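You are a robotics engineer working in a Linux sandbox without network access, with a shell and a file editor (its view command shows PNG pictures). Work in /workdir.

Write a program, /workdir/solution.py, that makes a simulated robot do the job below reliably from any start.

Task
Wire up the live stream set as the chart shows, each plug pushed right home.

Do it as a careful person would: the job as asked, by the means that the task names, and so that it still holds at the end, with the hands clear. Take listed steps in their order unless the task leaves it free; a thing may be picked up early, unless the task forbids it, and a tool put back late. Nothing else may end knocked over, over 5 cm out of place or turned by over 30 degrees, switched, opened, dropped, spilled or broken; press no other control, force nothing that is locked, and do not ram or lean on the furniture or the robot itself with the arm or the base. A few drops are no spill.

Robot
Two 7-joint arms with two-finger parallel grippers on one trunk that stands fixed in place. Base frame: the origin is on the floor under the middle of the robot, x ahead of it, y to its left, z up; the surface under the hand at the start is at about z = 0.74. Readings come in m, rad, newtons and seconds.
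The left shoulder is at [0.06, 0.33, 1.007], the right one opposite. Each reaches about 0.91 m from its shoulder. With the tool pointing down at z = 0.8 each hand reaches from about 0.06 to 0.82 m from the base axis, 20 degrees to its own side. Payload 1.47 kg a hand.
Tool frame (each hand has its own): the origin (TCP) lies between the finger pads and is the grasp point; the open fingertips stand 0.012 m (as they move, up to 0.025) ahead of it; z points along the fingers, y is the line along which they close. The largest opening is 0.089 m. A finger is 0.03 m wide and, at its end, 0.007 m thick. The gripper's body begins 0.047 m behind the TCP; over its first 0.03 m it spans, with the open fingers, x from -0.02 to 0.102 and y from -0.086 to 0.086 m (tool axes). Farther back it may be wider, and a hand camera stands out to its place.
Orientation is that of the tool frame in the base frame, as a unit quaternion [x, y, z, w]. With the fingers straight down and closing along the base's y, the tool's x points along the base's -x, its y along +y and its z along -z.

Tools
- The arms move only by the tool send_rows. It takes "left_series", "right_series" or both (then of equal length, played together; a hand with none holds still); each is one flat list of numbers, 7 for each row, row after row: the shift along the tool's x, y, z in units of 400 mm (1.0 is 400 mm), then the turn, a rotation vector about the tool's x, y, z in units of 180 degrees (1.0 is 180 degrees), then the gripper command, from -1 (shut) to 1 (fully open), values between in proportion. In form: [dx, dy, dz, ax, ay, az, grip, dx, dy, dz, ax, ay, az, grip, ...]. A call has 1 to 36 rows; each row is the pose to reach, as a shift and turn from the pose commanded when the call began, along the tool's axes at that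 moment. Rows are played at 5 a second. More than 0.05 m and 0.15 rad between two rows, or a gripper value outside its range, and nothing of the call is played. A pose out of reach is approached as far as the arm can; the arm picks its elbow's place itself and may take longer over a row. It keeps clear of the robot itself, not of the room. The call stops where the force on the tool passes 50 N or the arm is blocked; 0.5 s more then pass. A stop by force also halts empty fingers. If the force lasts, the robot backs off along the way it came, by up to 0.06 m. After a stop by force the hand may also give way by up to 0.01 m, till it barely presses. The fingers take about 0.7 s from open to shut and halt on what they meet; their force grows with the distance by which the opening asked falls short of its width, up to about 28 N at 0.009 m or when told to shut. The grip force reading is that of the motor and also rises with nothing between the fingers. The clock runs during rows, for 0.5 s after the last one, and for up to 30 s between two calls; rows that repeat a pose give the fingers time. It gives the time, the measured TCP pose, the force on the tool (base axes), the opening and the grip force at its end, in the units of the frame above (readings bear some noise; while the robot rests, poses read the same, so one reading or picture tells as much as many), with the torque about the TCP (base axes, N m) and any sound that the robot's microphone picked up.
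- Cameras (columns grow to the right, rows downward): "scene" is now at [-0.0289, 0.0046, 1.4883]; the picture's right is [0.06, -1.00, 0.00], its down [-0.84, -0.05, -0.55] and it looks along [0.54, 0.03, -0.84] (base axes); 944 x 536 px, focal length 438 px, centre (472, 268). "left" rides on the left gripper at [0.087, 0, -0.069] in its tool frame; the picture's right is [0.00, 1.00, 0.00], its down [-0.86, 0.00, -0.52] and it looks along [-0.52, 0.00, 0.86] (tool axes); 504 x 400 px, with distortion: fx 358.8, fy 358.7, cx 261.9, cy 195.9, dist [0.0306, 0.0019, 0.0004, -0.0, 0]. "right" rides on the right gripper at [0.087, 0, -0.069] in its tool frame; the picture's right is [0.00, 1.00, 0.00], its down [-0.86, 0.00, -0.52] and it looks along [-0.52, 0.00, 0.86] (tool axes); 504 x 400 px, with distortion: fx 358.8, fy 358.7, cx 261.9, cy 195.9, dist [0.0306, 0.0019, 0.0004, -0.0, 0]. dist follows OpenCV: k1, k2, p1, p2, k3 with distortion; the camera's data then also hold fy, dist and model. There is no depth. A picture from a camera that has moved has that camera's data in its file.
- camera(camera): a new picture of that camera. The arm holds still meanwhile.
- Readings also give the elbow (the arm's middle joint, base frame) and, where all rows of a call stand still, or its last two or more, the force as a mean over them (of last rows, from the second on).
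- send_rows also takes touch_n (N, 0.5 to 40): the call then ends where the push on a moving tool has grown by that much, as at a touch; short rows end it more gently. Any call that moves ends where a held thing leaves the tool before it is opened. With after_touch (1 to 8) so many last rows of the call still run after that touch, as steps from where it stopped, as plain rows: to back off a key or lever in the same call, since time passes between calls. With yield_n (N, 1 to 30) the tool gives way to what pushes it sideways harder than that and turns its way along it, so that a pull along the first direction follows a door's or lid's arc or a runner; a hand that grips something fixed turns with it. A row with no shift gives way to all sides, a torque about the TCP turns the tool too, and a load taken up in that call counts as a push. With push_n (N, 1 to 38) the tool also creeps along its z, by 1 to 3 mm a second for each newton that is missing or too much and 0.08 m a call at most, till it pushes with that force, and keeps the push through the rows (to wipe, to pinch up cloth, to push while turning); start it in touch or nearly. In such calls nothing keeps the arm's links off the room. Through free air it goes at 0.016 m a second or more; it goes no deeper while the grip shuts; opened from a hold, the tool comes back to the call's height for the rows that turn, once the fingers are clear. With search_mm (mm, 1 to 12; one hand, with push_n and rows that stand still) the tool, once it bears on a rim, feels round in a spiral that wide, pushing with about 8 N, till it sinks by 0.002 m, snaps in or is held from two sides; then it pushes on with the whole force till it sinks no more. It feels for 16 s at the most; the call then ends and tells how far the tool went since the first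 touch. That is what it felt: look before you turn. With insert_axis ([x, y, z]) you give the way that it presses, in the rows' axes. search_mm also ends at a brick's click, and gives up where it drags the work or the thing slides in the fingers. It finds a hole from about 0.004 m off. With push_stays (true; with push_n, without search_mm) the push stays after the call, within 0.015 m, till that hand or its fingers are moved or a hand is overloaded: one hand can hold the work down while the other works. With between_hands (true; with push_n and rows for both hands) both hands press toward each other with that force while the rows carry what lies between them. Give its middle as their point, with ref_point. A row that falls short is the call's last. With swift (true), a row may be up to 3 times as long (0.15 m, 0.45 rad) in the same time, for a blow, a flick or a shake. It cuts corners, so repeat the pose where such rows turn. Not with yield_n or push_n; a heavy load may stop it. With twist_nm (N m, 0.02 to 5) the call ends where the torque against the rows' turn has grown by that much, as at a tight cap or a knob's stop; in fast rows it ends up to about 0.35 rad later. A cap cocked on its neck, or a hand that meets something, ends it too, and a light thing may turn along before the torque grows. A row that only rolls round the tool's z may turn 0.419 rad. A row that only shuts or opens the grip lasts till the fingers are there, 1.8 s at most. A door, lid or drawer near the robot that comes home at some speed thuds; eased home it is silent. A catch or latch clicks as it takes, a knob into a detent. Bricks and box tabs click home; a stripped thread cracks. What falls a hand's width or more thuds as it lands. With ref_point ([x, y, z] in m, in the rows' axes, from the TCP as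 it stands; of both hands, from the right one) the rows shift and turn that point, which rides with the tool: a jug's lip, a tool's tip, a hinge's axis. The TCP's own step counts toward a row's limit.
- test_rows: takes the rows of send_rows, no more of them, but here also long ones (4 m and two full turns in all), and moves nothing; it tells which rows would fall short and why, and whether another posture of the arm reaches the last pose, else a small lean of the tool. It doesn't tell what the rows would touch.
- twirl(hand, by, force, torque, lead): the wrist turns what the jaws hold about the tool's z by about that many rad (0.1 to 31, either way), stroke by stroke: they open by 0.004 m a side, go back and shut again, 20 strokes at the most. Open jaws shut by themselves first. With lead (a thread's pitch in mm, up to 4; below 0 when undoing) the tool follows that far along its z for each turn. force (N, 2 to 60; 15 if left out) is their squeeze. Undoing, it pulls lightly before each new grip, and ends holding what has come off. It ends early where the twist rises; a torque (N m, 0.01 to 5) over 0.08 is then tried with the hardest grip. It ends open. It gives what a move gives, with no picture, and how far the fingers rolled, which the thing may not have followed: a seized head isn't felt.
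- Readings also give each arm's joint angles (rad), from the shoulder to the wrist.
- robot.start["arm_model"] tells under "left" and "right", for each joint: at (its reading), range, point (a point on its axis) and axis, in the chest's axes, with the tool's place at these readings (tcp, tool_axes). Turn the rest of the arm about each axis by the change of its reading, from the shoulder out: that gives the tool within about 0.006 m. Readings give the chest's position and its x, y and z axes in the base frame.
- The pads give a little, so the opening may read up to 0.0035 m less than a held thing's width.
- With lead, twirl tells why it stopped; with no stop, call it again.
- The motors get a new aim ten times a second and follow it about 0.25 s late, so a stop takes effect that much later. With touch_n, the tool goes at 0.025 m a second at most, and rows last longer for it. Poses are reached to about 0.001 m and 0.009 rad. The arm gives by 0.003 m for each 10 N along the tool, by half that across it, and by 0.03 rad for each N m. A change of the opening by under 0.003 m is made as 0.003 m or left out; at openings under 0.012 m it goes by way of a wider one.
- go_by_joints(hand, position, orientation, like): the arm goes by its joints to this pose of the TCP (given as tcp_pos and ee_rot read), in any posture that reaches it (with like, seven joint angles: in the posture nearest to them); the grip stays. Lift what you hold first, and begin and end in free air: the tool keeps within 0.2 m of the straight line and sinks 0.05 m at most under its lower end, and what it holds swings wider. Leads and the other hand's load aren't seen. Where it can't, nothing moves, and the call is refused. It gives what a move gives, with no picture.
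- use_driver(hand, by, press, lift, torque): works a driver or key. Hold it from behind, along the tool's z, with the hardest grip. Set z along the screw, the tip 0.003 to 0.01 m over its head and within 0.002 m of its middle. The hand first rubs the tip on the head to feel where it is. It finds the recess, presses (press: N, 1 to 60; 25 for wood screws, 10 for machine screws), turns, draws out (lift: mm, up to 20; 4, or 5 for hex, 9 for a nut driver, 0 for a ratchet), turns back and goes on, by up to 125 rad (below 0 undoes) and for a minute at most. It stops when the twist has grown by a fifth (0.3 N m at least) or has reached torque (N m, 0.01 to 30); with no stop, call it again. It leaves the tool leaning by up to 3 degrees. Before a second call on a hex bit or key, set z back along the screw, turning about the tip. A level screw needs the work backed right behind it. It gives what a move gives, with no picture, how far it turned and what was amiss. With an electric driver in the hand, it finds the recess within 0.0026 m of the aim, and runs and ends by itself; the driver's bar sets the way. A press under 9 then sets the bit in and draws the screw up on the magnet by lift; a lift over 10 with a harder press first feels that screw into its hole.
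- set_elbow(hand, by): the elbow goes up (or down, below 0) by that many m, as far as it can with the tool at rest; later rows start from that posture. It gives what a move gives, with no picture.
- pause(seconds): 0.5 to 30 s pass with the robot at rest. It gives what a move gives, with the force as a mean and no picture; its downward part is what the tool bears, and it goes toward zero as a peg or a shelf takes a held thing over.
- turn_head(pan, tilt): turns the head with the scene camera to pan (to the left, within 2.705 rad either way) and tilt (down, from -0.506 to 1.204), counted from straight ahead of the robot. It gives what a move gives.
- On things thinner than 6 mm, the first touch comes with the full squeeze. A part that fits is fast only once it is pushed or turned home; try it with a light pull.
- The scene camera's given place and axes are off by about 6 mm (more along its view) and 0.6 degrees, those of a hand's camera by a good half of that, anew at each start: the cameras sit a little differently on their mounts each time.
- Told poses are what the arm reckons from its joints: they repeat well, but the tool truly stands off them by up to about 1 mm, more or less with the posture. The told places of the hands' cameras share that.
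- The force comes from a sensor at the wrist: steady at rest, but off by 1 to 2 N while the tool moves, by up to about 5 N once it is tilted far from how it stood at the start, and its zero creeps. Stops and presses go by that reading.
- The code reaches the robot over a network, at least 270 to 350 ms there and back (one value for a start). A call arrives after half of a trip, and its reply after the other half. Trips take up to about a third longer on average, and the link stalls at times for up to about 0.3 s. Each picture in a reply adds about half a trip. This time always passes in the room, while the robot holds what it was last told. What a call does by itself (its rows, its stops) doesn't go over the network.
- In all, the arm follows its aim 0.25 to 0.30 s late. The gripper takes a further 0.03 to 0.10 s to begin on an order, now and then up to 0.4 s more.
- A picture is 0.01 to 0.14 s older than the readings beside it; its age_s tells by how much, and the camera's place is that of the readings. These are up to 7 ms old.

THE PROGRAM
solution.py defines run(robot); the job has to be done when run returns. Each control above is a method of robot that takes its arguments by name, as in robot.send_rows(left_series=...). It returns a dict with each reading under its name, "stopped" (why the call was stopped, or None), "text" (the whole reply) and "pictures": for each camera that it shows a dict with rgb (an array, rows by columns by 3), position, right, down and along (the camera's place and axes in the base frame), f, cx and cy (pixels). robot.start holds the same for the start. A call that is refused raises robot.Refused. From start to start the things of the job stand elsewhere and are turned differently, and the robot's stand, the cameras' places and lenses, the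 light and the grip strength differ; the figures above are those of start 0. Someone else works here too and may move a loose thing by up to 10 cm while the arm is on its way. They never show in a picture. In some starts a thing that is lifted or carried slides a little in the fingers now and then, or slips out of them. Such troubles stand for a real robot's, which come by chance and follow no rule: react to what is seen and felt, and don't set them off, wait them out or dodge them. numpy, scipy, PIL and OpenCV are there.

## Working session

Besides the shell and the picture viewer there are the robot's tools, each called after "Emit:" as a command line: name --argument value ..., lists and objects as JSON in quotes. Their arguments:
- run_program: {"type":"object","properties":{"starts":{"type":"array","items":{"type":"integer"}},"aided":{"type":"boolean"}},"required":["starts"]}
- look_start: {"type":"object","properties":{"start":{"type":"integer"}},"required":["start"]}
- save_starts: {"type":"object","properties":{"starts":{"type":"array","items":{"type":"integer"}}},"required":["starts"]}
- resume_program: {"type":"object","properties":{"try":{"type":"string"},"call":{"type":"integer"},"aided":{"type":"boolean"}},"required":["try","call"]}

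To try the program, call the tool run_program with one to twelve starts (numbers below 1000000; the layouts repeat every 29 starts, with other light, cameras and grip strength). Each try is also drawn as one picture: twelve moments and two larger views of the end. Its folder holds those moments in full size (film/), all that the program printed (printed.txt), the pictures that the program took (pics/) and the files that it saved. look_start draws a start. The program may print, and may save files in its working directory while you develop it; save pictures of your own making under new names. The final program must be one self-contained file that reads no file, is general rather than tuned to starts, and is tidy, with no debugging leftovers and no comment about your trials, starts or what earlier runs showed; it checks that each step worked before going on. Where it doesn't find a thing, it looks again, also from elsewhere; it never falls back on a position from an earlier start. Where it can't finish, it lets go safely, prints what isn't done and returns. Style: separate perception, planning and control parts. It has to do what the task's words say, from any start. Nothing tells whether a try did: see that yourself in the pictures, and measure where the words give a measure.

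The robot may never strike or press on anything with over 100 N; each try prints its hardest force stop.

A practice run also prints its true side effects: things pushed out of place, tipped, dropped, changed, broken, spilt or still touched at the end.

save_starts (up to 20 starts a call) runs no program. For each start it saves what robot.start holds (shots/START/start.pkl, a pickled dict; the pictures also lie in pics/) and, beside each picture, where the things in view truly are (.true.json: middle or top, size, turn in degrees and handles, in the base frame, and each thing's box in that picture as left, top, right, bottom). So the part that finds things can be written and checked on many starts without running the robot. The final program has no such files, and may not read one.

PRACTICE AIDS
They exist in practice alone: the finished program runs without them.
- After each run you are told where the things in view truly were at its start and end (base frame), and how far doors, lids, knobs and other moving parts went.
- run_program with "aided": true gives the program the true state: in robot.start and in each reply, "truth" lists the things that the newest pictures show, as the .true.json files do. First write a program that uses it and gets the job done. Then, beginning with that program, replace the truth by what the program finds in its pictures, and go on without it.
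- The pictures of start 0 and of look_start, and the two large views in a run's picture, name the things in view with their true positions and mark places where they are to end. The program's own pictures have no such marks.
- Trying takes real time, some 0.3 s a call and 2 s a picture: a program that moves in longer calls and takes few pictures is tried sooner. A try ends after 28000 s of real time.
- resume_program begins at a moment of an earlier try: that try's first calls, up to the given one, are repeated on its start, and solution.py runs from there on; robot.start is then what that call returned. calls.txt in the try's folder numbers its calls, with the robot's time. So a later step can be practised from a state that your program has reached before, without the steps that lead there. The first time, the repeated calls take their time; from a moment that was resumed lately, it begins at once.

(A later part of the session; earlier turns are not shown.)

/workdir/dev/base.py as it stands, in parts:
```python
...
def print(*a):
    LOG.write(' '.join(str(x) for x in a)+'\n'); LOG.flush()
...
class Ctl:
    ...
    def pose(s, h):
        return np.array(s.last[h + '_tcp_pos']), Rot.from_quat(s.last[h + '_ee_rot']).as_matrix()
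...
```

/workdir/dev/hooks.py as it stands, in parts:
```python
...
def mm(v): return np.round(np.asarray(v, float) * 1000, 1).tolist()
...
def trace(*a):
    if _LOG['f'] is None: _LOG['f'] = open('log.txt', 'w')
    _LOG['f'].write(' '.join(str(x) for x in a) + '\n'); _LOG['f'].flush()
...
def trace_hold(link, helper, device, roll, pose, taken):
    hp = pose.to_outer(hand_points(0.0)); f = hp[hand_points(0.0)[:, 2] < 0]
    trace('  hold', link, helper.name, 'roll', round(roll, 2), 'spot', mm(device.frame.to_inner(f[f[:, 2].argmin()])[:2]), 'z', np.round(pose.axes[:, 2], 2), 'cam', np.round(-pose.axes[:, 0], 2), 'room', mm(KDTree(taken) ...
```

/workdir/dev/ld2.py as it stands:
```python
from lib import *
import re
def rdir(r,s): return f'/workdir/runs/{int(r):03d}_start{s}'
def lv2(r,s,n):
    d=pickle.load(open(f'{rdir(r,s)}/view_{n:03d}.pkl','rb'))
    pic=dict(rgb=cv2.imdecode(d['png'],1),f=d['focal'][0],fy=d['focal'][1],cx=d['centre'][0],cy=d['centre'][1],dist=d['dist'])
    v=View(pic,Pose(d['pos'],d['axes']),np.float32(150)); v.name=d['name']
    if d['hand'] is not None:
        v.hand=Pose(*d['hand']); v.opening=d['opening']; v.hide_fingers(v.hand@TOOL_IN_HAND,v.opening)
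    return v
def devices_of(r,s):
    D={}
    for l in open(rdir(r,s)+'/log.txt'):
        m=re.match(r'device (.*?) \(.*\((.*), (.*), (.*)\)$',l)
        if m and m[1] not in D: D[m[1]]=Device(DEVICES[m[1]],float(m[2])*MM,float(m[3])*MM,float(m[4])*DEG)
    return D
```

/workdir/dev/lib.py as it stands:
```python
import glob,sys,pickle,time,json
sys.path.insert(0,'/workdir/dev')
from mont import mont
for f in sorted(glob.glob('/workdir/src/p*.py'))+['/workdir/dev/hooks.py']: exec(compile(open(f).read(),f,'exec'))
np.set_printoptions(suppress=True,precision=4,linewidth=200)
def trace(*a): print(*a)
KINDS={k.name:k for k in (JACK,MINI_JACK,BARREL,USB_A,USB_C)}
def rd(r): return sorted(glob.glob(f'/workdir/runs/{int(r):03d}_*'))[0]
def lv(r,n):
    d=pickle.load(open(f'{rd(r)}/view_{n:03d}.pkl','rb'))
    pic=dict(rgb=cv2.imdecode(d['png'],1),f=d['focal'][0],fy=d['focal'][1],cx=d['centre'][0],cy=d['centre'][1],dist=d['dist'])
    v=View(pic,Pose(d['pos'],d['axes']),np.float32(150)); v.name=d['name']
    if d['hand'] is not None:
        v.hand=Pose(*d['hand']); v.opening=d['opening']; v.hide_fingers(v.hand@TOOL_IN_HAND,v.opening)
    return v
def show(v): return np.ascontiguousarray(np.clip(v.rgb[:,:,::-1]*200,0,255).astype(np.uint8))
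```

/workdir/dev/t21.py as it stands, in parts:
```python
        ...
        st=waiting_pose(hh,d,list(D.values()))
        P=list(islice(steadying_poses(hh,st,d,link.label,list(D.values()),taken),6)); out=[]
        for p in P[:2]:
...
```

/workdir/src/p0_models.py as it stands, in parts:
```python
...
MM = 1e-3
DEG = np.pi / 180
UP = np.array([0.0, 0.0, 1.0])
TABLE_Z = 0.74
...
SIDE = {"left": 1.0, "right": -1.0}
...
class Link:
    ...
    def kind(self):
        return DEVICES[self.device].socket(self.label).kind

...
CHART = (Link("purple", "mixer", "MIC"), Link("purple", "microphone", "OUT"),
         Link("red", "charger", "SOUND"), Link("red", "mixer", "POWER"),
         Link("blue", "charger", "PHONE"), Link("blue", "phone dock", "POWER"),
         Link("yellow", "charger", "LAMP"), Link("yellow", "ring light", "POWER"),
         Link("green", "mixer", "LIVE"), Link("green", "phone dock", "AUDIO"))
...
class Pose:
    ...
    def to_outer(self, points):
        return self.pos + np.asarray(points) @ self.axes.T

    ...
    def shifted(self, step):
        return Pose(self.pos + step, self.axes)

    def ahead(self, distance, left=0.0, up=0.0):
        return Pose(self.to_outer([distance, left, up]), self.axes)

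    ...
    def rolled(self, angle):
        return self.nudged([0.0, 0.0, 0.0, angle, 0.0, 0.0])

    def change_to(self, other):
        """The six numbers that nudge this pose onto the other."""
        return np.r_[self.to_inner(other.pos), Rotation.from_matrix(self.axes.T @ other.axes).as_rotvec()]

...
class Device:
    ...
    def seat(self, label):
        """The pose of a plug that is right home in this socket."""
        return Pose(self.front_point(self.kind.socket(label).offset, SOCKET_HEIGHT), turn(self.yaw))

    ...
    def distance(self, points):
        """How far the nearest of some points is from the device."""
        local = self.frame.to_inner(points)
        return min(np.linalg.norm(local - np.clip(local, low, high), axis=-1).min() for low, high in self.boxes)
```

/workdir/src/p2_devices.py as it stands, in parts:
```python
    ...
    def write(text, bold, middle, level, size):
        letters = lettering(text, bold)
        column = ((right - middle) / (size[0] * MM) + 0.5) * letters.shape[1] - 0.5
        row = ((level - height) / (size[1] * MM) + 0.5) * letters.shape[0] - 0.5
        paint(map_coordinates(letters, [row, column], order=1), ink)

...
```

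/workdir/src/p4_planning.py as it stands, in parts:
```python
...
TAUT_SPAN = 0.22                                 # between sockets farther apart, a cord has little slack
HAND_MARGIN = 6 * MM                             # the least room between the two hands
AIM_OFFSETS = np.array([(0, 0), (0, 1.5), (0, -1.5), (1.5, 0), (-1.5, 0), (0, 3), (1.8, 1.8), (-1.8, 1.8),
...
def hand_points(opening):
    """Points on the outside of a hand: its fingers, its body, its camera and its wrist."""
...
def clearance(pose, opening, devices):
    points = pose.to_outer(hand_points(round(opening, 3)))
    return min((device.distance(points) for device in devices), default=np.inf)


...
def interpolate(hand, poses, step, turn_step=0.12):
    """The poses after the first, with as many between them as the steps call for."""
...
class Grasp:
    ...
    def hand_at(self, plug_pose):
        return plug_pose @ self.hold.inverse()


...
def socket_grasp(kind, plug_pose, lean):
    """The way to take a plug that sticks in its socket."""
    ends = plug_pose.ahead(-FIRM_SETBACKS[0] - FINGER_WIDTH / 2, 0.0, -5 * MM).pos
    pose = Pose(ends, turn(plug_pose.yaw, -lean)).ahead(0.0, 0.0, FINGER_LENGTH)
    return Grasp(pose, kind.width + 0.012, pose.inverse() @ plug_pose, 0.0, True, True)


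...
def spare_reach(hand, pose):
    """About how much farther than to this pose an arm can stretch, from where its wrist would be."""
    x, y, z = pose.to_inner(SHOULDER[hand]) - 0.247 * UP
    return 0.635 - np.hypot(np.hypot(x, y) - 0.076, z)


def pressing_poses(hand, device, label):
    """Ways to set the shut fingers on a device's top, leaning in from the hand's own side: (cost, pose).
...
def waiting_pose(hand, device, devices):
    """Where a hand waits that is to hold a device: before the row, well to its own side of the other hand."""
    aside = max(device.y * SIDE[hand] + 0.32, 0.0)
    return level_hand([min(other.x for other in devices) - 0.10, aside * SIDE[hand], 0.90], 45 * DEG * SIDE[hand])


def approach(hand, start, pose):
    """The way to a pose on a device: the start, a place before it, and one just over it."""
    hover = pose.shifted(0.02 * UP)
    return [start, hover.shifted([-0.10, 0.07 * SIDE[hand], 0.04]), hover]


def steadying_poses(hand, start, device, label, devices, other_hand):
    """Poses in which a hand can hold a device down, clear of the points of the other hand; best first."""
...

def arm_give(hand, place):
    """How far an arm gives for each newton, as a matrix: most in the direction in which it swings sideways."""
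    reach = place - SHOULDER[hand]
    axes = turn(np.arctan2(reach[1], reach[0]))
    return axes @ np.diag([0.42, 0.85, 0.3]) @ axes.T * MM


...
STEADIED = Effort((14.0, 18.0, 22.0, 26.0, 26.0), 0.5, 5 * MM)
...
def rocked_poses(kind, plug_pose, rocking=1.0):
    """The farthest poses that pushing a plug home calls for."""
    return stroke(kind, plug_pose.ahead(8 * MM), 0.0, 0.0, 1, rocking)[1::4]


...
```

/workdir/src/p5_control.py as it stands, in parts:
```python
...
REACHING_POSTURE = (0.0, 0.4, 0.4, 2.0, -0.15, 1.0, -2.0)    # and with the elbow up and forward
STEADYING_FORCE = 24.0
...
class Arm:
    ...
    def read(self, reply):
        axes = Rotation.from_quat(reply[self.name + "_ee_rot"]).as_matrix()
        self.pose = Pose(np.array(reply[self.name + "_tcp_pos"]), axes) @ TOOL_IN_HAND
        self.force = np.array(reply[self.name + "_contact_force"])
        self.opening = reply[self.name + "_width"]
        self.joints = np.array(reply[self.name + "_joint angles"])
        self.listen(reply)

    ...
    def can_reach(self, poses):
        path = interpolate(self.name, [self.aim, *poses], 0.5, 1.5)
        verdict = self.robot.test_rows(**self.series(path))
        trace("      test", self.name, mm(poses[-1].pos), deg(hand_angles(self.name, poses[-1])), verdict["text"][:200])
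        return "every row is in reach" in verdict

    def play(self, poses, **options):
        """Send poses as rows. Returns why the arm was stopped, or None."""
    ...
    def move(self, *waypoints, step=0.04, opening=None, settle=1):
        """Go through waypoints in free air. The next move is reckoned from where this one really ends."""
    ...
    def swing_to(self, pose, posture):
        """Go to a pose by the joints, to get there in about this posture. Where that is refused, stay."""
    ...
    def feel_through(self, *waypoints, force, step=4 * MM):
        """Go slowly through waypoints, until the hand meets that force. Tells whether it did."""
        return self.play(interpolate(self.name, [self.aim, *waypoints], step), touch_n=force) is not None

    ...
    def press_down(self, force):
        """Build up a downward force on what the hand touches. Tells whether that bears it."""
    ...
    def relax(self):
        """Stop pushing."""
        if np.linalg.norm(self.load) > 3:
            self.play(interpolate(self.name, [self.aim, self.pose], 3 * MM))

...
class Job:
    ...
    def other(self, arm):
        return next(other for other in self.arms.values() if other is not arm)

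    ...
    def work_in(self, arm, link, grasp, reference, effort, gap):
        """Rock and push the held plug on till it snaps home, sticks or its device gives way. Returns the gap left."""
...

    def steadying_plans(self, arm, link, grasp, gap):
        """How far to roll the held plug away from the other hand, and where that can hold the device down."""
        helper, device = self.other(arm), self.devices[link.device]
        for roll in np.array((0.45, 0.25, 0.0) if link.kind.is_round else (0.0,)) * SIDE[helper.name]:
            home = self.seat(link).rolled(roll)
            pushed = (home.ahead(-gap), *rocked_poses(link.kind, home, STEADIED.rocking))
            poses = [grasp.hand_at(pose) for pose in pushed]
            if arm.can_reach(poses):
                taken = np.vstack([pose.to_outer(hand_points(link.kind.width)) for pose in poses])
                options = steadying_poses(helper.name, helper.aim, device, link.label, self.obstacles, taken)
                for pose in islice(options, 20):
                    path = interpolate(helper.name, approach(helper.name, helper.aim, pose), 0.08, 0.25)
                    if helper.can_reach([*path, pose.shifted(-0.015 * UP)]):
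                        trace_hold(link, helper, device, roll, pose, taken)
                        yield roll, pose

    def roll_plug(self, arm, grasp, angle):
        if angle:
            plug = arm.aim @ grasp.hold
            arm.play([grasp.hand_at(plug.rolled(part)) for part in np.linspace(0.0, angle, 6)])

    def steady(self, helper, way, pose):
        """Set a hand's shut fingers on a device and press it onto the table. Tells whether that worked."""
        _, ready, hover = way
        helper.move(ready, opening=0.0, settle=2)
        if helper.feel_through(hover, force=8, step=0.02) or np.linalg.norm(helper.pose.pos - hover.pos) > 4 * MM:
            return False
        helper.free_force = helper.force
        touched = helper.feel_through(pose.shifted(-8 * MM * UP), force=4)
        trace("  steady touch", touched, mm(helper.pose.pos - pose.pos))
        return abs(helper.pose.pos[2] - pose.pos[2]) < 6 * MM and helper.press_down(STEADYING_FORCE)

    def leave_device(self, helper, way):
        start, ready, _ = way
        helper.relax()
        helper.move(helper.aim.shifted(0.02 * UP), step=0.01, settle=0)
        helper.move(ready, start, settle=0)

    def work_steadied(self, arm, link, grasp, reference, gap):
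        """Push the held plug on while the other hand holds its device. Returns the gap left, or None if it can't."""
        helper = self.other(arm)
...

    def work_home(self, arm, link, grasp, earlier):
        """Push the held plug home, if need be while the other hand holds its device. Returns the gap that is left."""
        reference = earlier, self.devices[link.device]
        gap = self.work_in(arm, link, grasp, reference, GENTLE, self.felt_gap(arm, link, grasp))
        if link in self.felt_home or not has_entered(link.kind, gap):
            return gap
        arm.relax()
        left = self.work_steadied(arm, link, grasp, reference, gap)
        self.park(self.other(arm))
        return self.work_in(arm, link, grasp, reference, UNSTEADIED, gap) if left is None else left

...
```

```bash
cd /workdir/dev && cat > t22.py <<'E'
from ld2 import *
DD={s:devices_of(21,s) for s in (30,34,16,13,37)}
def ways(hand,st,pose):
    hover=pose.shifted(0.02*UP); S=SIDE[hand]
    return dict(old=[st,hover.shifted([-0.10,0.07*S,0.04]),hover],
      axis=[st,hover.ahead(0,0,0.07).shifted([-0.08,0,0]),hover.ahead(0,0,0.07),hover],
      side=[st,hover.shifted([-0.09,0.11*S,0.03]),hover],
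      side2=[st,hover.shifted([-0.10,0.09*S,0.02]),hover.shifted([-0.02,0.05*S,0.005]),hover],
      low=[st,hover.shifted([-0.10,0.09*S,0.02]),pose.shifted([-0.02,0.05*S,0.025]),pose.shifted(0.012*UP)])
for i,ph,ss in ((8,'left',(30,34,16)),(9,'right',(30,13)),(2,'left',(37,))):
  link=CHART[i]; print(link)
  for s in ss:
    D=DD[s]; d=D[link.device]; seat=d.seat(link.label); hh='left' if ph=='right' else 'right'
    g=socket_grasp(link.kind,seat,0); devs=list(D.values()); nb=[o for o in devs if o is not d]
    home=seat.rolled(0.45*SIDE[hh]*link.kind.is_round)
    T=KDTree(np.vstack([g.hand_at(p).to_outer(hand_points(link.kind.width)) for p in (home.ahead(-0.003),*rocked_poses(link.kind,home,0.5))]))
    room=lambda p:min(T.query(p.to_outer(hand_points(0.0)),distance_upper_bound=0.05)[0].min(),0.05)
    st=waiting_pose(hh,d,devs); R=[]
    for c,p in pressing_poses(hh,d,link.label):
        q=p.to_outer(hand_points(0.0))
        if q[:,2].min()>TABLE_Z+0.055 and q[:,0].max()<d.x+d.kind.depth and d.distance(q+6*MM*UP)>4.5*MM and clearance(p,0.0,nb)>0.012 and room(p)>0.006:
            R.append((c+max(0.03-room(p),0)/0.006,p))
    R.sort(key=lambda r:r[0]); print(' ',s,len(R))
    for c,p in R[:5]:
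        out=[]
        for k,w in ways(hh,st,p).items():
            path=interpolate(hh,w,0.02); out.append('%s %d/%d'%(k,1000*min(map(room,path)),1000*min(clearance(x,0.0,devs) for x in path)))
        print('     %.1f'%c,np.round(p.axes[:,2],2),'camz %.1f'%-p.axes[2,0],'room',round(room(p)*1000),'spare',round(spare_reach(hh,p)*1000),*out,sep='  ')
E
python3 t22.py
```

```text
green lead to mixer LIVE
  30 8
     5.5  [-0.47 -0.81  0.34]  camz 0.9  room  11  spare  39  old 2/15  axis 7/15  side 7/15  side2 7/15  low 7/8
     6.1  [-0.47 -0.81  0.34]  camz 0.9  room  7  spare  40  old 0/15  axis 5/15  side 5/15  side2 5/15  low 6/9
     6.2  [-0.3  -0.83  0.47]  camz 0.8  room  8  spare  35  old 1/15  axis 3/15  side 3/15  side2 3/15  low 5/8
     7.0  [-0.28 -0.77  0.57]  camz 0.8  room  8  spare  27  old 1/15  axis 5/15  side 4/15  side2 5/15  low 6/8
     8.0  [-0.47 -0.81  0.34]  camz 0.9  room  9  spare  19  old 9/9  axis 9/9  side 9/9  side2 9/9  low 10/6
  34 20
     5.3  [-0.47 -0.81  0.34]  camz 0.8  room  11  spare  42  old 2/15  axis 4/15  side 4/15  side2 4/15  low 6/11
     5.5  [-0.32 -0.88  0.34]  camz 0.9  room  20  spare  21  old 3/14  axis 14/13  side 10/14  side2 14/14  low 14/11
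     5.5  [-0.32 -0.88  0.34]  camz 0.9  room  12  spare  43  old 2/15  axis 2/15  side 2/15  side2 2/15  low 6/8
     5.6  [-0.32 -0.88  0.34]  camz 0.8  room  11  spare  46  old 3/15  axis 6/15  side 3/15  side2 3/15  low 4/8
     5.6  [-0.47 -0.81  0.34]  camz 0.9  room  10  spare  41  old 2/15  axis 7/15  side 7/15  side2 7/15  low 7/8
  16 10
     6.9  [-0.47 -0.81  0.34]  camz 0.8  room  10  spare  27  old 2/15  axis 4/15  side 4/15  side2 4/15  low 5/8
     7.3  [-0.6  -0.72  0.34]  camz 0.9  room  7  spare  28  old 1/15  axis 1/15  side 1/15  side2 1/15  low 3/8
     7.9  [-0.32 -0.88  0.34]  camz 0.9  room  14  spare  14  old 4/15  axis 3/15  side 4/15  side2 4/15  low 9/8
     8.7  [-0.47 -0.81  0.34]  camz 0.9  room  13  spare  7  old 4/15  axis 10/15  side 10/15  side2 10/15  low 10/8
     9.0  [-0.47 -0.81  0.34]  camz 0.9  room  10  spare  8  old 2/15  axis 7/15  side 7/15  side2 7/15  low 8/9
green lead to phone dock AUDIO
  30 101
     4.0  [-0.16  0.93  0.34]  camz 0.9  room  22  spare  46  old 6/15  axis 13/15  side 8/15  side2 12/15  low 13/11
     4.5  [-0.16  0.93  0.34]  camz 0.9  room  19  spare  47  old 6/17  axis 11/17  side 6/17  side2 9/17  low 10/11
     4.5  [-0.15  0.87  0.47]  camz 0.9  room  18  spare  43  old 5/15  axis 9/15  side 6/15  side2 9/15  low 11/11
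     4.6  [-0.32  0.88  0.34]  camz 0.9  room  19  spare  70  old 6/15  axis 9/15  side 8/15  side2 11/15  low 11/11
     4.6  [-0.15  0.87  0.47]  camz 0.9  room  18  spare  42  old 3/13  axis 12/13  side 5/13  side2 9/13  low 11/11
  13 61
     4.7  [-0.32  0.88  0.34]  camz 0.9  room  18  spare  54  old 6/19  axis 7/19  side 6/19  side2 8/19  low 10/11
     4.9  [-0.32  0.88  0.34]  camz 0.9  room  18  spare  53  old 4/13  axis 9/13  side 5/13  side2 9/13  low 10/11
     5.1  [-0.16  0.93  0.34]  camz 0.9  room  22  spare  27  old 5/15  axis 13/15  side 8/15  side2 11/15  low 13/11
     5.2  [-0.47  0.81  0.34]  camz 0.9  room  16  spare  70  old 4/15  axis 4/15  side 2/15  side2 6/15  low 7/11
     5.3  [-0.3   0.83  0.47]  camz 0.8  room  13  spare  46  old 4/15  axis 6/15  side 4/15  side2 7/15  low 9/11
red lead to charger SOUND
  37 7
     5.6  [-0.27 -0.32  0.91]  camz -0.3  room  10  spare  41  old 5/0  axis 8/12  side 6/0  side2 8/0  low 7/0
     6.3  [-0.53 -0.63  0.57]  camz 0.3  room  18  spare  175  old 10/19  axis 10/19  side 10/19  side2 10/8  low 9/8
     6.6  [-0.27 -0.32  0.91]  camz -0.3  room  17  spare  19  old 12/0  axis 11/11  side 16/0  side2 16/0  low 15/0
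     6.7  [-0.53 -0.63  0.57]  camz 0.1  room  12  spare  167  old 3/19  axis 3/19  side 3/19  side2 3/19  low 4/11
     7.1  [-0.57 -0.68  0.47]  camz -0.2  room  7  spare  160  old 1/19  axis 1/19  side 1/19  side2 1/19  low 3/11
```

```bash
cd /workdir && python3 - <<'E'
def sub(f,a,b):
    s=open(f).read(); assert s.count(a)==1,(f,a,s.count(a)); open(f,'w').write(s.replace(a,b))
p4,p5='src/p4_planning.py','src/p5_control.py'
s=open(p4).read()
a=s.index('def approach(hand'); b=s.index('def arm_give')
s=s[:a]+'''def approaches(hand, start, pose):
    """Ways to a pose on a device: from the start to a place before it, one beside it, one just over it, and onto it."""
    hover = pose.shifted(0.012 * UP)
    for beside in (hover.shifted([-0.02, 0.05 * SIDE[hand], 0.013]), hover.ahead(0.0, 0.0, 0.07)):
        yield [start, beside.shifted([-0.08, 0.0, 0.015]), beside, hover, pose]


def steadying_ways(hand, start, device, label, devices, other_hand):
    """Ways to poses in which a hand can hold a device down, clear of the points of the other hand; best first."""
    neighbours, other_hand = [other for other in devices if other is not device], KDTree(other_hand)

    def room(pose):
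        return other_hand.query(pose.to_outer(hand_points(0.0)), distance_upper_bound=0.05)[0].min()

    def fits(pose):
        points = pose.to_outer(hand_points(0.0))
        return (points[:, 2].min() > TABLE_Z + 0.055 and points[:, 0].max() < device.x + device.kind.depth
                and device.distance(points + 6 * MM * UP) > 4.5 * MM and clearance(pose, 0.0, neighbours) > 0.012)

    def is_free(way):
        return all(room(step) > HAND_MARGIN and clearance(step, 0.0, devices) > 6 * MM
                   for step in interpolate(hand, way[:-1], 0.015))
    options = [(cost + max(0.03 - room(pose), 0.0) / (6 * MM), pose)
               for cost, pose in pressing_poses(hand, device, label) if fits(pose) and room(pose) > HAND_MARGIN]
    offered = []
    for _, pose in sorted(options, key=lambda option: option[0]):
        if all(np.linalg.norm(pose.change_to(other)[3:]) > 12 * DEG for other in offered):
            for way in islice(filter(is_free, approaches(hand, start, pose)), 1):
                offered.append(pose)
                yield way


'''+s[b:]
s=s.replace('HAND_MARGIN = 6 * MM ','HAND_MARGIN = 5 * MM ')
open(p4,'w').write(s)
s=open(p5).read()
a=s.index('    def steadying_plans'); b=s.index('    def work_home')
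s=s[:a]+'''    def steadying_plans(self, arm, link, grasp, gap):
        """How far to roll the held plug away from the other hand, and the way on which that can get onto the device."""
        helper, device = self.other(arm), self.devices[link.device]
        for roll in np.array((0.45, 0.25, 0.0) if link.kind.is_round else (0.0,)) * SIDE[helper.name]:
            home = self.seat(link).rolled(roll)
            pushed = (home.ahead(-gap), *rocked_poses(link.kind, home, STEADIED.rocking))
            poses = [grasp.hand_at(pose) for pose in pushed]
            if arm.can_reach(poses):
                taken = np.vstack([pose.to_outer(hand_points(link.kind.width)) for pose in poses])
                ways = steadying_ways(helper.name, helper.aim, device, link.label, self.obstacles, taken)
                for way in islice(ways, 20):
                    if helper.can_reach([*interpolate(helper.name, way, 0.08, 0.25), way[-1].shifted(-0.015 * UP)]):
                        trace_hold(link, helper, device, roll, way[-1], taken)
                        yield roll, way

    def roll_plug(self, arm, grasp, angle):
        if angle:
            plug = arm.aim @ grasp.hold
            arm.play([grasp.hand_at(plug.rolled(part)) for part in np.linspace(0.0, angle, 6)])

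    def steady(self, helper, way):
        """Set a hand's shut fingers on a device and press it onto the table. Tells whether that worked."""
        _, ready, beside, hover, pose = way
        helper.move(ready, opening=0.0, settle=2)
        touched = helper.feel_through(beside, hover, force=8, step=0.02)
        if touched or np.linalg.norm(helper.pose.pos - hover.pos) > 4 * MM:
            return False
        helper.free_force = helper.force
        helper.feel_through(pose.shifted(-8 * MM * UP), force=4)
        trace("  steady touch", mm(helper.pose.pos - pose.pos))
        return abs(helper.pose.pos[2] - pose.pos[2]) < 6 * MM and helper.press_down(STEADYING_FORCE)

    def leave_device(self, helper, way):
        """Go back along a way, from the place on it that the hand is nearest to."""
        helper.relax()
        nearest = min(range(len(way) - 1), key=lambda index: np.linalg.norm(way[index].pos - helper.pose.pos))
        helper.move(way[nearest], step=0.01, settle=0)
        if nearest:
            helper.move(*way[nearest - 1::-1], step=0.03, settle=0)

    def work_steadied(self, arm, link, grasp, reference, gap):
        """Push the held plug on while the other hand holds its device. Returns the gap left, or None if it can't."""
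        helper = self.other(arm)
        helper.swing_to(waiting_pose(helper.name, self.devices[link.device], self.obstacles), REACHING_POSTURE)
        for roll, way in islice(self.steadying_plans(arm, link, grasp, gap), 3):
            self.roll_plug(arm, grasp, roll)
            try:
                if self.steady(helper, way):
                    return self.work_in(arm, link, grasp, reference, STEADIED, gap)
            finally:
                arm.relax()
                self.leave_device(helper, way)
                self.roll_plug(arm, grasp, -roll)
        return None

'''+s[b:]
open(p5,'w').write(s)
sub('dev/t21.py','P=list(islice(steadying_poses(hh,st,d,link.label,list(D.values()),taken),6))','P=[w[-1] for w in islice(steadying_ways(hh,st,d,link.label,list(D.values()),taken),6)]')
E
cd dev; python3 t21.py 8 2 > /tmp/a.txt & python3 t21.py 9 5 3 > /tmp/b.txt; wait; cat /tmp/a.txt /tmp/b.txt
```

```text
green lead to mixer LIVE
   0 right 6 1.4s wait [484.1, -189.3] 184 [55, -82] lean 62 camz 0.8 room 23 spare 134 | [48, -80] lean 70 camz 0.9 room 23 spare 141 |
   3 right 6 1.7s wait [486.2, -192.1] 179 [55, -82] lean 55 camz 0.6 room 30 spare 117 | [55, -82] lean 55 camz 0.8 room 31 spare 112 |
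   7 right 6 0.7s wait [579.4, -78.4] 178 [55, -82] lean 70 camz 0.9 room 30 spare 45 | [55, -82] lean 70 camz 0.8 room 28 spare 48 |
   30 right 5 0.7s wait [573.9, -141.1] 187 [55, -82] lean 70 camz 0.9 room 11 spare 39 | [51, -80] lean 70 camz 0.9 room 7 spare 40 |
   33 right 6 1.6s wait [471.8, -227.0] 189 [100, -82] lean 40 camz -0.2 room 30 spare 82 | [55, -82] lean 62 camz 0.8 room 28 spare 160 |
   34 right 6 0.9s wait [589.1, -140.9] 180 [55, -82] lean 70 camz 0.8 room 11 spare 42 | [55, -82] lean 70 camz 0.9 room 10 spare 41 |
   37 right 6 1.6s wait [540.3, -193.1] 179 [55, -82] lean 70 camz 0.9 room 27 spare 100 | [55, -82] lean 70 camz 0.8 room 25 spare 104 |
   13 right 6 0.7s wait [570.0, -127.3] 186 [48, -80] lean 70 camz 0.9 room 22 spare 29 | [55, -82] lean 70 camz 0.9 room 15 spare 46 |
   16 right 6 0.5s wait [574.1, -27.7] 179 [32, -82] lean 70 camz 0.9 room 14 spare 14 | [55, -82] lean 70 camz 0.9 room 13 spare 7 |
red lead to charger SOUND
   0 right 6 3.1s wait [484.1, -385.6] 247 [32, -42] lean 40 camz -0.3 room 31 spare 216 | [17, -40] lean 40 camz -0.1 room 32 spare 206 |
   3 right 6 3.3s wait [486.2, -391.6] 249 [55, -42] lean 40 camz -0.3 room 29 spare 164 | [55, -42] lean 55 camz -0.3 room 41 spare 191 |
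   7 right 6 2.9s wait [579.4, -285.5] 244 [55, -21] lean 55 camz -0.2 room 30 spare 72 | [55, -42] lean 40 camz -0.3 room 29 spare 67 |
   30 right 6 3.3s wait [573.9, -341.5] 245 [55, -42] lean 40 camz -0.3 room 30 spare 118 | [32, -42] lean 40 camz -0.2 room 35 spare 101 |
   33 right 6 3.1s wait [471.8, -435.2] 244 [10, -62] lean 40 camz -0.3 room 42 spare 241 | [24, -71] lean 40 camz -0.0 room 46 spare 232 |
   34 right 6 2.7s wait [589.1, -333.1] 253 [27, -42] lean 40 camz -0.2 room 34 spare 94 | [48, -45] lean 40 camz -0.0 room 32 spare 101 |
   37 right 4 2.8s wait [540.3, -386.4] 254 [55, -21] lean 25 camz -0.3 room 10 spare 41 | [10, -42] lean 55 camz 0.3 room 18 spare 175 |
   13 right 6 3.6s wait [570.0, -330.8] 245 [50, -41] lean 25 camz -0.1 room 30 spare 68 | [55, -42] lean 40 camz -0.2 room 39 spare 82 |
   16 right 6 2.7s wait [574.1, -235.1] 242 [50, -40] lean 40 camz -0.2 room 34 spare 52 | [55, -42] lean 40 camz -0.3 room 29 spare 48 |
green lead to phone dock AUDIO
   0 left 6 1.7s wait [484.1, 93.8] 213 [32, 45] lean 70 camz 0.9 room 21 spare 74 | [40, 47] lean 70 camz 0.9 room 20 spare 100 |
   3 left 6 1.0s wait [486.2, 82.1] 237 [40, 46] lean 70 camz 0.9 room 23 spare 38 | [28, 45] lean 70 camz 0.9 room 20 spare 39 |
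   7 left 6 1.4s wait [579.4, 189.1] 218 [32, 45] lean 70 camz 0.9 room 17 spare 56 | [26, 42] lean 70 camz 0.9 room 16 spare 58 |
   30 left 6 1.3s wait [573.9, 141.5] 216 [40, 47] lean 70 camz 0.9 room 22 spare 46 | [28, 44] lean 70 camz 0.9 room 19 spare 47 |
   33 left 6 1.7s wait [471.8, 37.3] 215 [32, 45] lean 70 camz 0.9 room 21 spare 59 | [32, 45] lean 55 camz -0.2 room 17 spare 90 |
   34 left 6 1.2s wait [589.1, 130.0] 216 [40, 46] lean 70 camz 0.9 room 22 spare 32 | [32, 45] lean 70 camz 0.9 room 19 spare 56 |
   37 left 6 1.3s wait [540.3, 84.1] 218 [26, 57] lean 62 camz -0.1 room 21 spare 63 | [32, 45] lean 55 camz -0.2 room 19 spare 64 |
   13 left 6 1.1s wait [570.0, 146.1] 220 [26, 42] lean 70 camz 0.9 room 18 spare 54 | [37, 47] lean 70 camz 0.9 room 18 spare 53 |
   16 left 6 1.2s wait [574.1, 240.7] 229 [40, 46] lean 70 camz 0.9 room 23 spare 37 | [28, 45] lean 62 camz 0.9 room 19 spare 37 |
blue lead to phone dock POWER
   0 left 6 1.7s wait [484.1, 93.8] 215 [48, 47] lean 40 camz 0.0 room 15 spare 47 | [40, 47] lean 70 camz 0.9 room 20 spare 100 |
   3 left 6 1.0s wait [486.2, 82.1] 238 [40, 46] lean 70 camz 0.9 room 20 spare 38 | [32, 45] lean 62 camz 0.8 room 18 spare 53 |
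   7 left 6 1.3s wait [579.4, 189.1] 218 [32, 45] lean 70 camz 0.9 room 19 spare 56 | [36, 48] lean 62 camz 0.9 room 19 spare 70 |
   30 left 6 1.3s wait [573.9, 141.5] 219 [40, 47] lean 70 camz 0.9 room 21 spare 46 | [32, 45] lean 62 camz 0.8 room 20 spare 65 |
   33 left 6 1.5s wait [471.8, 37.3] 217 [32, 45] lean 55 camz -0.2 room 29 spare 90 | [32, 45] lean 62 camz -0.4 room 26 spare 99 |
   34 left 6 1.2s wait [589.1, 130.0] 219 [32, 45] lean 55 camz -0.3 room 21 spare 64 | [32, 45] lean 62 camz 0.8 room 19 spare 50 |
   37 left 6 1.3s wait [540.3, 84.1] 222 [32, 45] lean 55 camz -0.2 room 30 spare 64 | [32, 45] lean 62 camz -0.4 room 28 spare 78 |
   13 left 6 1.2s wait [570.0, 146.1] 222 [32, 45] lean 62 camz 0.8 room 20 spare 46 | [36, 48] lean 55 camz 0.8 room 20 spare 55 |
   16 left 6 1.2s wait [574.1, 240.7] 232 [40, 46] lean 62 camz 0.9 room 19 spare 35 | [17, 42] lean 40 camz -0.1 room 14 spare 38 |
red lead to mixer POWER
   0 right 6 1.5s wait [484.1, -189.3] 180 [48, -80] lean 70 camz 0.9 room 31 spare 141 | [55, -82] lean 62 camz 0.8 room 31 spare 135 |
   3 right 6 1.7s wait [486.2, -192.1] 177 [55, -82] lean 55 camz -0.2 room 29 spare 177 | [60, -83] lean 55 camz 0.8 room 35 spare 110 |
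   7 right 6 0.8s wait [579.4, -78.4] 177 [55, -82] lean 70 camz 0.9 room 34 spare 45 | [48, -81] lean 70 camz 0.9 room 31 spare 47 |
   30 right 6 0.8s wait [573.9, -141.1] 179 [55, -82] lean 70 camz 0.9 room 20 spare 39 | [51, -80] lean 70 camz 0.9 room 17 spare 40 |
   33 right 6 1.6s wait [471.8, -227.0] 187 [95, -83] lean 25 camz -0.1 room 31 spare 52 | [100, -82] lean 40 camz -0.2 room 47 spare 82 |
   34 right 6 0.9s wait [589.1, -140.9] 173 [48, -79] lean 70 camz 0.9 room 27 spare 23 | [55, -82] lean 70 camz 0.9 room 19 spare 41 |
   37 right 6 1.4s wait [540.3, -193.1] 175 [55, -82] lean 70 camz 0.9 room 31 spare 100 | [48, -80] lean 70 camz 0.9 room 31 spare 102 |
   13 right 6 0.7s wait [570.0, -127.3] 181 [55, -82] lean 70 camz 0.9 room 27 spare 46 | [48, -80] lean 70 camz 0.9 room 31 spare 29 |
   16 right 6 0.7s wait [574.1, -27.7] 174 [55, -82] lean 70 camz 0.9 room 24 spare 7 | [32, -82] lean 70 camz 0.8 room 9 spare 27 |
```

```bash
cd /workdir; ls; ls dev; wc -l src/*.py; cat src/p0_models.py
```

```text
dev
pics
runs
shots
solution.py
src
src_run017
src_run021
start0
v
ba.py
base.py
build.py
camu.py
comp.py
devs.pkl
dl.py
e1.py
e10.py
e11.py
e12.py
e2.py
e3.py
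e4.py
e5.py
e6.py
e7.py
e8.py
e9.py
errs.py
face.py
fing.py
fk.py
hj.py
holds.py
hooks.py
hp.py
ins.py
insp.py
ld.py
ld2.py
lib.py
mont.py
seg.sh
t1.py
t10.py
t11.py
t12.py
t13.py
t14.py
t15.py
t16.py
t17.py
t18.py
t19.py
t2.py
t20.py
t21.py
t22.py
t3.py
t4.py
t5.py
t6.py
t7.py
t8.py
t9.py
txt.py
v1.py
vg.py
vv.py
x1.py
x2.py
x3.py
  240 src/p0_models.py
  176 src/p1_camera.py
  286 src/p2_devices.py
  216 src/p3_plugs.py
  357 src/p4_planning.py
  701 src/p5_control.py
 1976 total
"""Wire up the live stream set as its chart shows, each plug pushed right home.

The file has four parts: models (what the things look like), perception
(pictures in, poses out), planning (geometry only) and control (robot moves).
Lengths are in metres and angles in radians unless a name says otherwise.
"""
from collections import Counter
from contextlib import suppress
from dataclasses import dataclass, replace
from functools import cached_property, lru_cache
from itertools import islice, permutations, product

import cv2
import numpy as np
from PIL import Image, ImageDraw, ImageFont
from scipy.ndimage import map_coordinates
from scipy.optimize import least_squares
from scipy.spatial import KDTree
from scipy.spatial.transform import Rotation

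# =============================================================================
# Models
# =============================================================================

MM = 1e-3
DEG = np.pi / 180
UP = np.array([0.0, 0.0, 1.0])
TABLE_Z = 0.74
HANDS = ("left", "right")
SIDE = {"left": 1.0, "right": -1.0}
SHOULDER = {hand: np.array([0.06, 0.33 * side, 1.007]) for hand, side in SIDE.items()}

MAX_OPENING = 0.089
FINGER_LENGTH = 0.025        # from the TCP to the tips of nearly shut fingers
FINGER_WIDTH = 0.030
FINGER_THICKNESS = 0.007
FINGER_END = {0.089: 9.63 * MM, 0.040: 21.51 * MM, 0.015: 22.5 * MM}   # as seen, along tool z, by opening
# A finger and its linkage as boxes, in mm: across its width, out from its pad, back from its end.
FINGER_BOXES = (((-16, 16), (0, 7.5), (0, 40)), ((-8, 8), (0, 14.5), (11, 50)),
                ((-8, 9), (4, 23), (46, 60)), ((-8, 8), (6, 34), (60, 80)))


@dataclass(frozen=True)
class PlugKind:
    """A plug's shape. Its frame sits at the shoulder, x along the pin, z up."""
    name: str
    length: float
    width: float
    height: float
    rounding: float
    pin_length: float
    pin_width: float
    pin_height: float

    @property
    def is_round(self):
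        return self.width == self.height


JACK = PlugKind("jack", *np.array([35.0, 15.0, 15.0, 0.2, 30.0, 6.35, 6.35]) * MM)
MINI_JACK = PlugKind("mini jack", *np.array([27.3, 12.0, 12.0, 0.2, 14.0, 3.5, 3.5]) * MM)
BARREL = PlugKind("barrel", *np.array([29.0, 13.0, 13.0, 0.2, 9.5, 5.5, 5.5]) * MM)
USB_A = PlugKind("USB-A", *np.array([31.6, 18.0, 10.2, 2.4, 8.0, 12.0, 4.5]) * MM)
USB_C = PlugKind("USB-C", *np.array([27.4, 14.0, 9.6, 2.3, 6.0, 8.3, 2.5]) * MM)
SLEEVE_LENGTH = 11 * MM      # strain relief behind a plug's body
SLEEVE_RADII = (4.1 * MM, 2.9 * MM)
CORD_WIDTH, CORD_LENGTH = 4 * MM, 0.38
LEAD_COLOURS = {"purple": (0.71, 0.50, 1.0), "red": (1.0, 0.34, 0.31), "green": (0.45, 1.0, 0.63),
                "blue": (0.30, 0.54, 1.0), "yellow": (1.0, 0.84, 0.22)}


@dataclass(frozen=True)
class Socket:
    label: str
    kind: PlugKind
    offset: float            # to the right of the front's middle
    label_size: tuple        # width and height of its lettering, in mm


@dataclass(frozen=True)
class DeviceKind:
    name: str
    width: float
    depth: float
    fittings: tuple          # what stands on its base: from and to how far behind the front, width, height
    name_width_mm: float
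    colour: tuple            # of the front, relative to the table top
    sockets: tuple

    def socket(self, label):
        return next(s for s in self.sockets if s.label == label)


DEVICES = {d.name: d for d in (
    DeviceKind("microphone", 0.100, 0.11, ((0.04, 0.11, 0.06, 0.25),), 72.6, (0.98, 0.77, 0.76), (
        Socket("OUT", JACK, 0.0, (26.7, 8.9)),)),
    DeviceKind("mixer", 0.185, 0.12, ((0.019, 0.044, 0.154, 0.07), (0.064, 0.082, 0.14, 0.082)),
               33.6, (0.25, 0.25, 0.26), (
        Socket("MIC", JACK, -66 * MM, (22.3, 9.1)),
        Socket("EAR", MINI_JACK, -22 * MM, (26.0, 9.1)),
        Socket("POWER", USB_C, 22 * MM, (33.1, 6.7)),
        Socket("LIVE", MINI_JACK, 66 * MM, (27.5, 9.1)))),
    DeviceKind("charger", 0.145, 0.12, (), 53.4, (0.71, 0.72, 0.75), (
        Socket("SOUND", USB_A, -46 * MM, (34.6, 7.0)),
        Socket("PHONE", USB_A, 0.0, (33.8, 7.0)),
        Socket("LAMP", BARREL, 46 * MM, (33.7, 8.5)))),
    DeviceKind("phone dock", 0.110, 0.12, ((0.06, 0.12, 0.08, 0.21),), 72.3, (0.86, 0.84, 0.83), (
        Socket("AUDIO", MINI_JACK, -24 * MM, (34.7, 7.7)),
        Socket("POWER", USB_C, 24 * MM, (33.1, 6.7)))),
    DeviceKind("ring light", 0.110, 0.13, ((0.04, 0.13, 0.20, 0.38),), 61.1, (0.48, 0.71, 0.70), (
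        Socket("POWER", BARREL, 0.0, (33.1, 6.7)),)),
)}
FRONT_BOTTOM, FRONT_TOP = 5.2 * MM, 65 * MM      # heights above the table
NAME_HEIGHT, SOCKET_HEIGHT, LABEL_HEIGHT = 12.6 * MM, 34 * MM, 53.8 * MM
PLATE_SIZE = (22.4 * MM, 17 * MM)
HOLE_MARGIN = 0.6 * MM


@dataclass(frozen=True)
class Link:
    """One end of a lead, and the socket that it belongs in."""
    lead: str
    device: str
    label: str

    @property
    def kind(self):
        return DEVICES[self.device].socket(self.label).kind

    def __str__(self):
        return f"{self.lead} lead to {self.device} {self.label}"


# The chart. Short spans and inner ends come first, so that the wiring stays out of the hands' way.
CHART = (Link("purple", "mixer", "MIC"), Link("purple", "microphone", "OUT"),
         Link("red", "charger", "SOUND"), Link("red", "mixer", "POWER"),
         Link("blue", "charger", "PHONE"), Link("blue", "phone dock", "POWER"),
         Link("yellow", "charger", "LAMP"), Link("yellow", "ring light", "POWER"),
         Link("green", "mixer", "LIVE"), Link("green", "phone dock", "AUDIO"))


def unit(vector):
    return vector / np.linalg.norm(vector, axis=-1, keepdims=True)


def wrap(angle):
    return (angle + np.pi) % (2 * np.pi) - np.pi


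def heading(yaw):
    return np.array([np.cos(yaw), np.sin(yaw), 0.0])


def turn(yaw=0.0, pitch=0.0, roll=0.0):
    """Rotation matrix; a positive pitch dips the x axis."""
    return Rotation.from_euler("ZYX", [yaw, pitch, roll]).as_matrix()


def box_corners(*ranges):
    return np.stack(np.meshgrid(*ranges), axis=-1).reshape(-1, 3)


def box_points(ranges, counts):
    """A grid of points that fills a box, with so many along each axis."""
    return box_corners(*(np.linspace(*ends, count) for ends, count in zip(ranges, counts)))


@dataclass(frozen=True, eq=False)
class Pose:
    """A frame: its origin and its axes (the columns)."""
    pos: np.ndarray
    axes: np.ndarray

    def __matmul__(self, other):
        return Pose(self.to_outer(other.pos), self.axes @ other.axes)

    def inverse(self):
        return Pose(-self.pos @ self.axes, self.axes.T)

    def to_outer(self, points):
        return self.pos + np.asarray(points) @ self.axes.T

    def to_inner(self, points):
        return (np.asarray(points) - self.pos) @ self.axes

    def shifted(self, step):
        return Pose(self.pos + step, self.axes)

    def ahead(self, distance, left=0.0, up=0.0):
        return Pose(self.to_outer([distance, left, up]), self.axes)

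    def nudged(self, change):
        """Shifted and turned by six numbers along its own axes."""
        return self @ Pose(np.asarray(change[:3], float), Rotation.from_rotvec(change[3:]).as_matrix())

    def rolled(self, angle):
        return self.nudged([0.0, 0.0, 0.0, angle, 0.0, 0.0])

    def change_to(self, other):
        """The six numbers that nudge this pose onto the other."""
        return np.r_[self.to_inner(other.pos), Rotation.from_matrix(self.axes.T @ other.axes).as_rotvec()]

    @property
    def yaw(self):
        return float(np.arctan2(self.axes[1, 0], self.axes[0, 0]))


@dataclass(frozen=True, eq=False)
class Device:
    """A device on the table: the middle of its front and the way into it."""
    kind: DeviceKind
    x: float
    y: float
    yaw: float

    def front_point(self, right, height):
        right, height = np.broadcast_arrays(right, height)
        return (np.array([self.x, self.y, TABLE_Z]) + right[..., None] * heading(self.yaw - np.pi / 2)
                + height[..., None] * UP)

    def seat(self, label):
        """The pose of a plug that is right home in this socket."""
        return Pose(self.front_point(self.kind.socket(label).offset, SOCKET_HEIGHT), turn(self.yaw))

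    @cached_property
    def frame(self):
        return Pose(self.front_point(0.0, 0.0), turn(self.yaw))

    @cached_property
    def boxes(self):
        """The base and then its fittings, each as its lowest and highest corner in the device's frame."""
        parts = ((0.0, self.kind.depth, self.kind.width, FRONT_TOP), *self.kind.fittings)
        return np.array([[(near, -width / 2, 0.0), (far, width / 2, height)] for near, far, width, height in parts])

    def distance(self, points):
        """How far the nearest of some points is from the device."""
        local = self.frame.to_inner(points)
        return min(np.linalg.norm(local - np.clip(local, low, high), axis=-1).min() for low, high in self.boxes)
```

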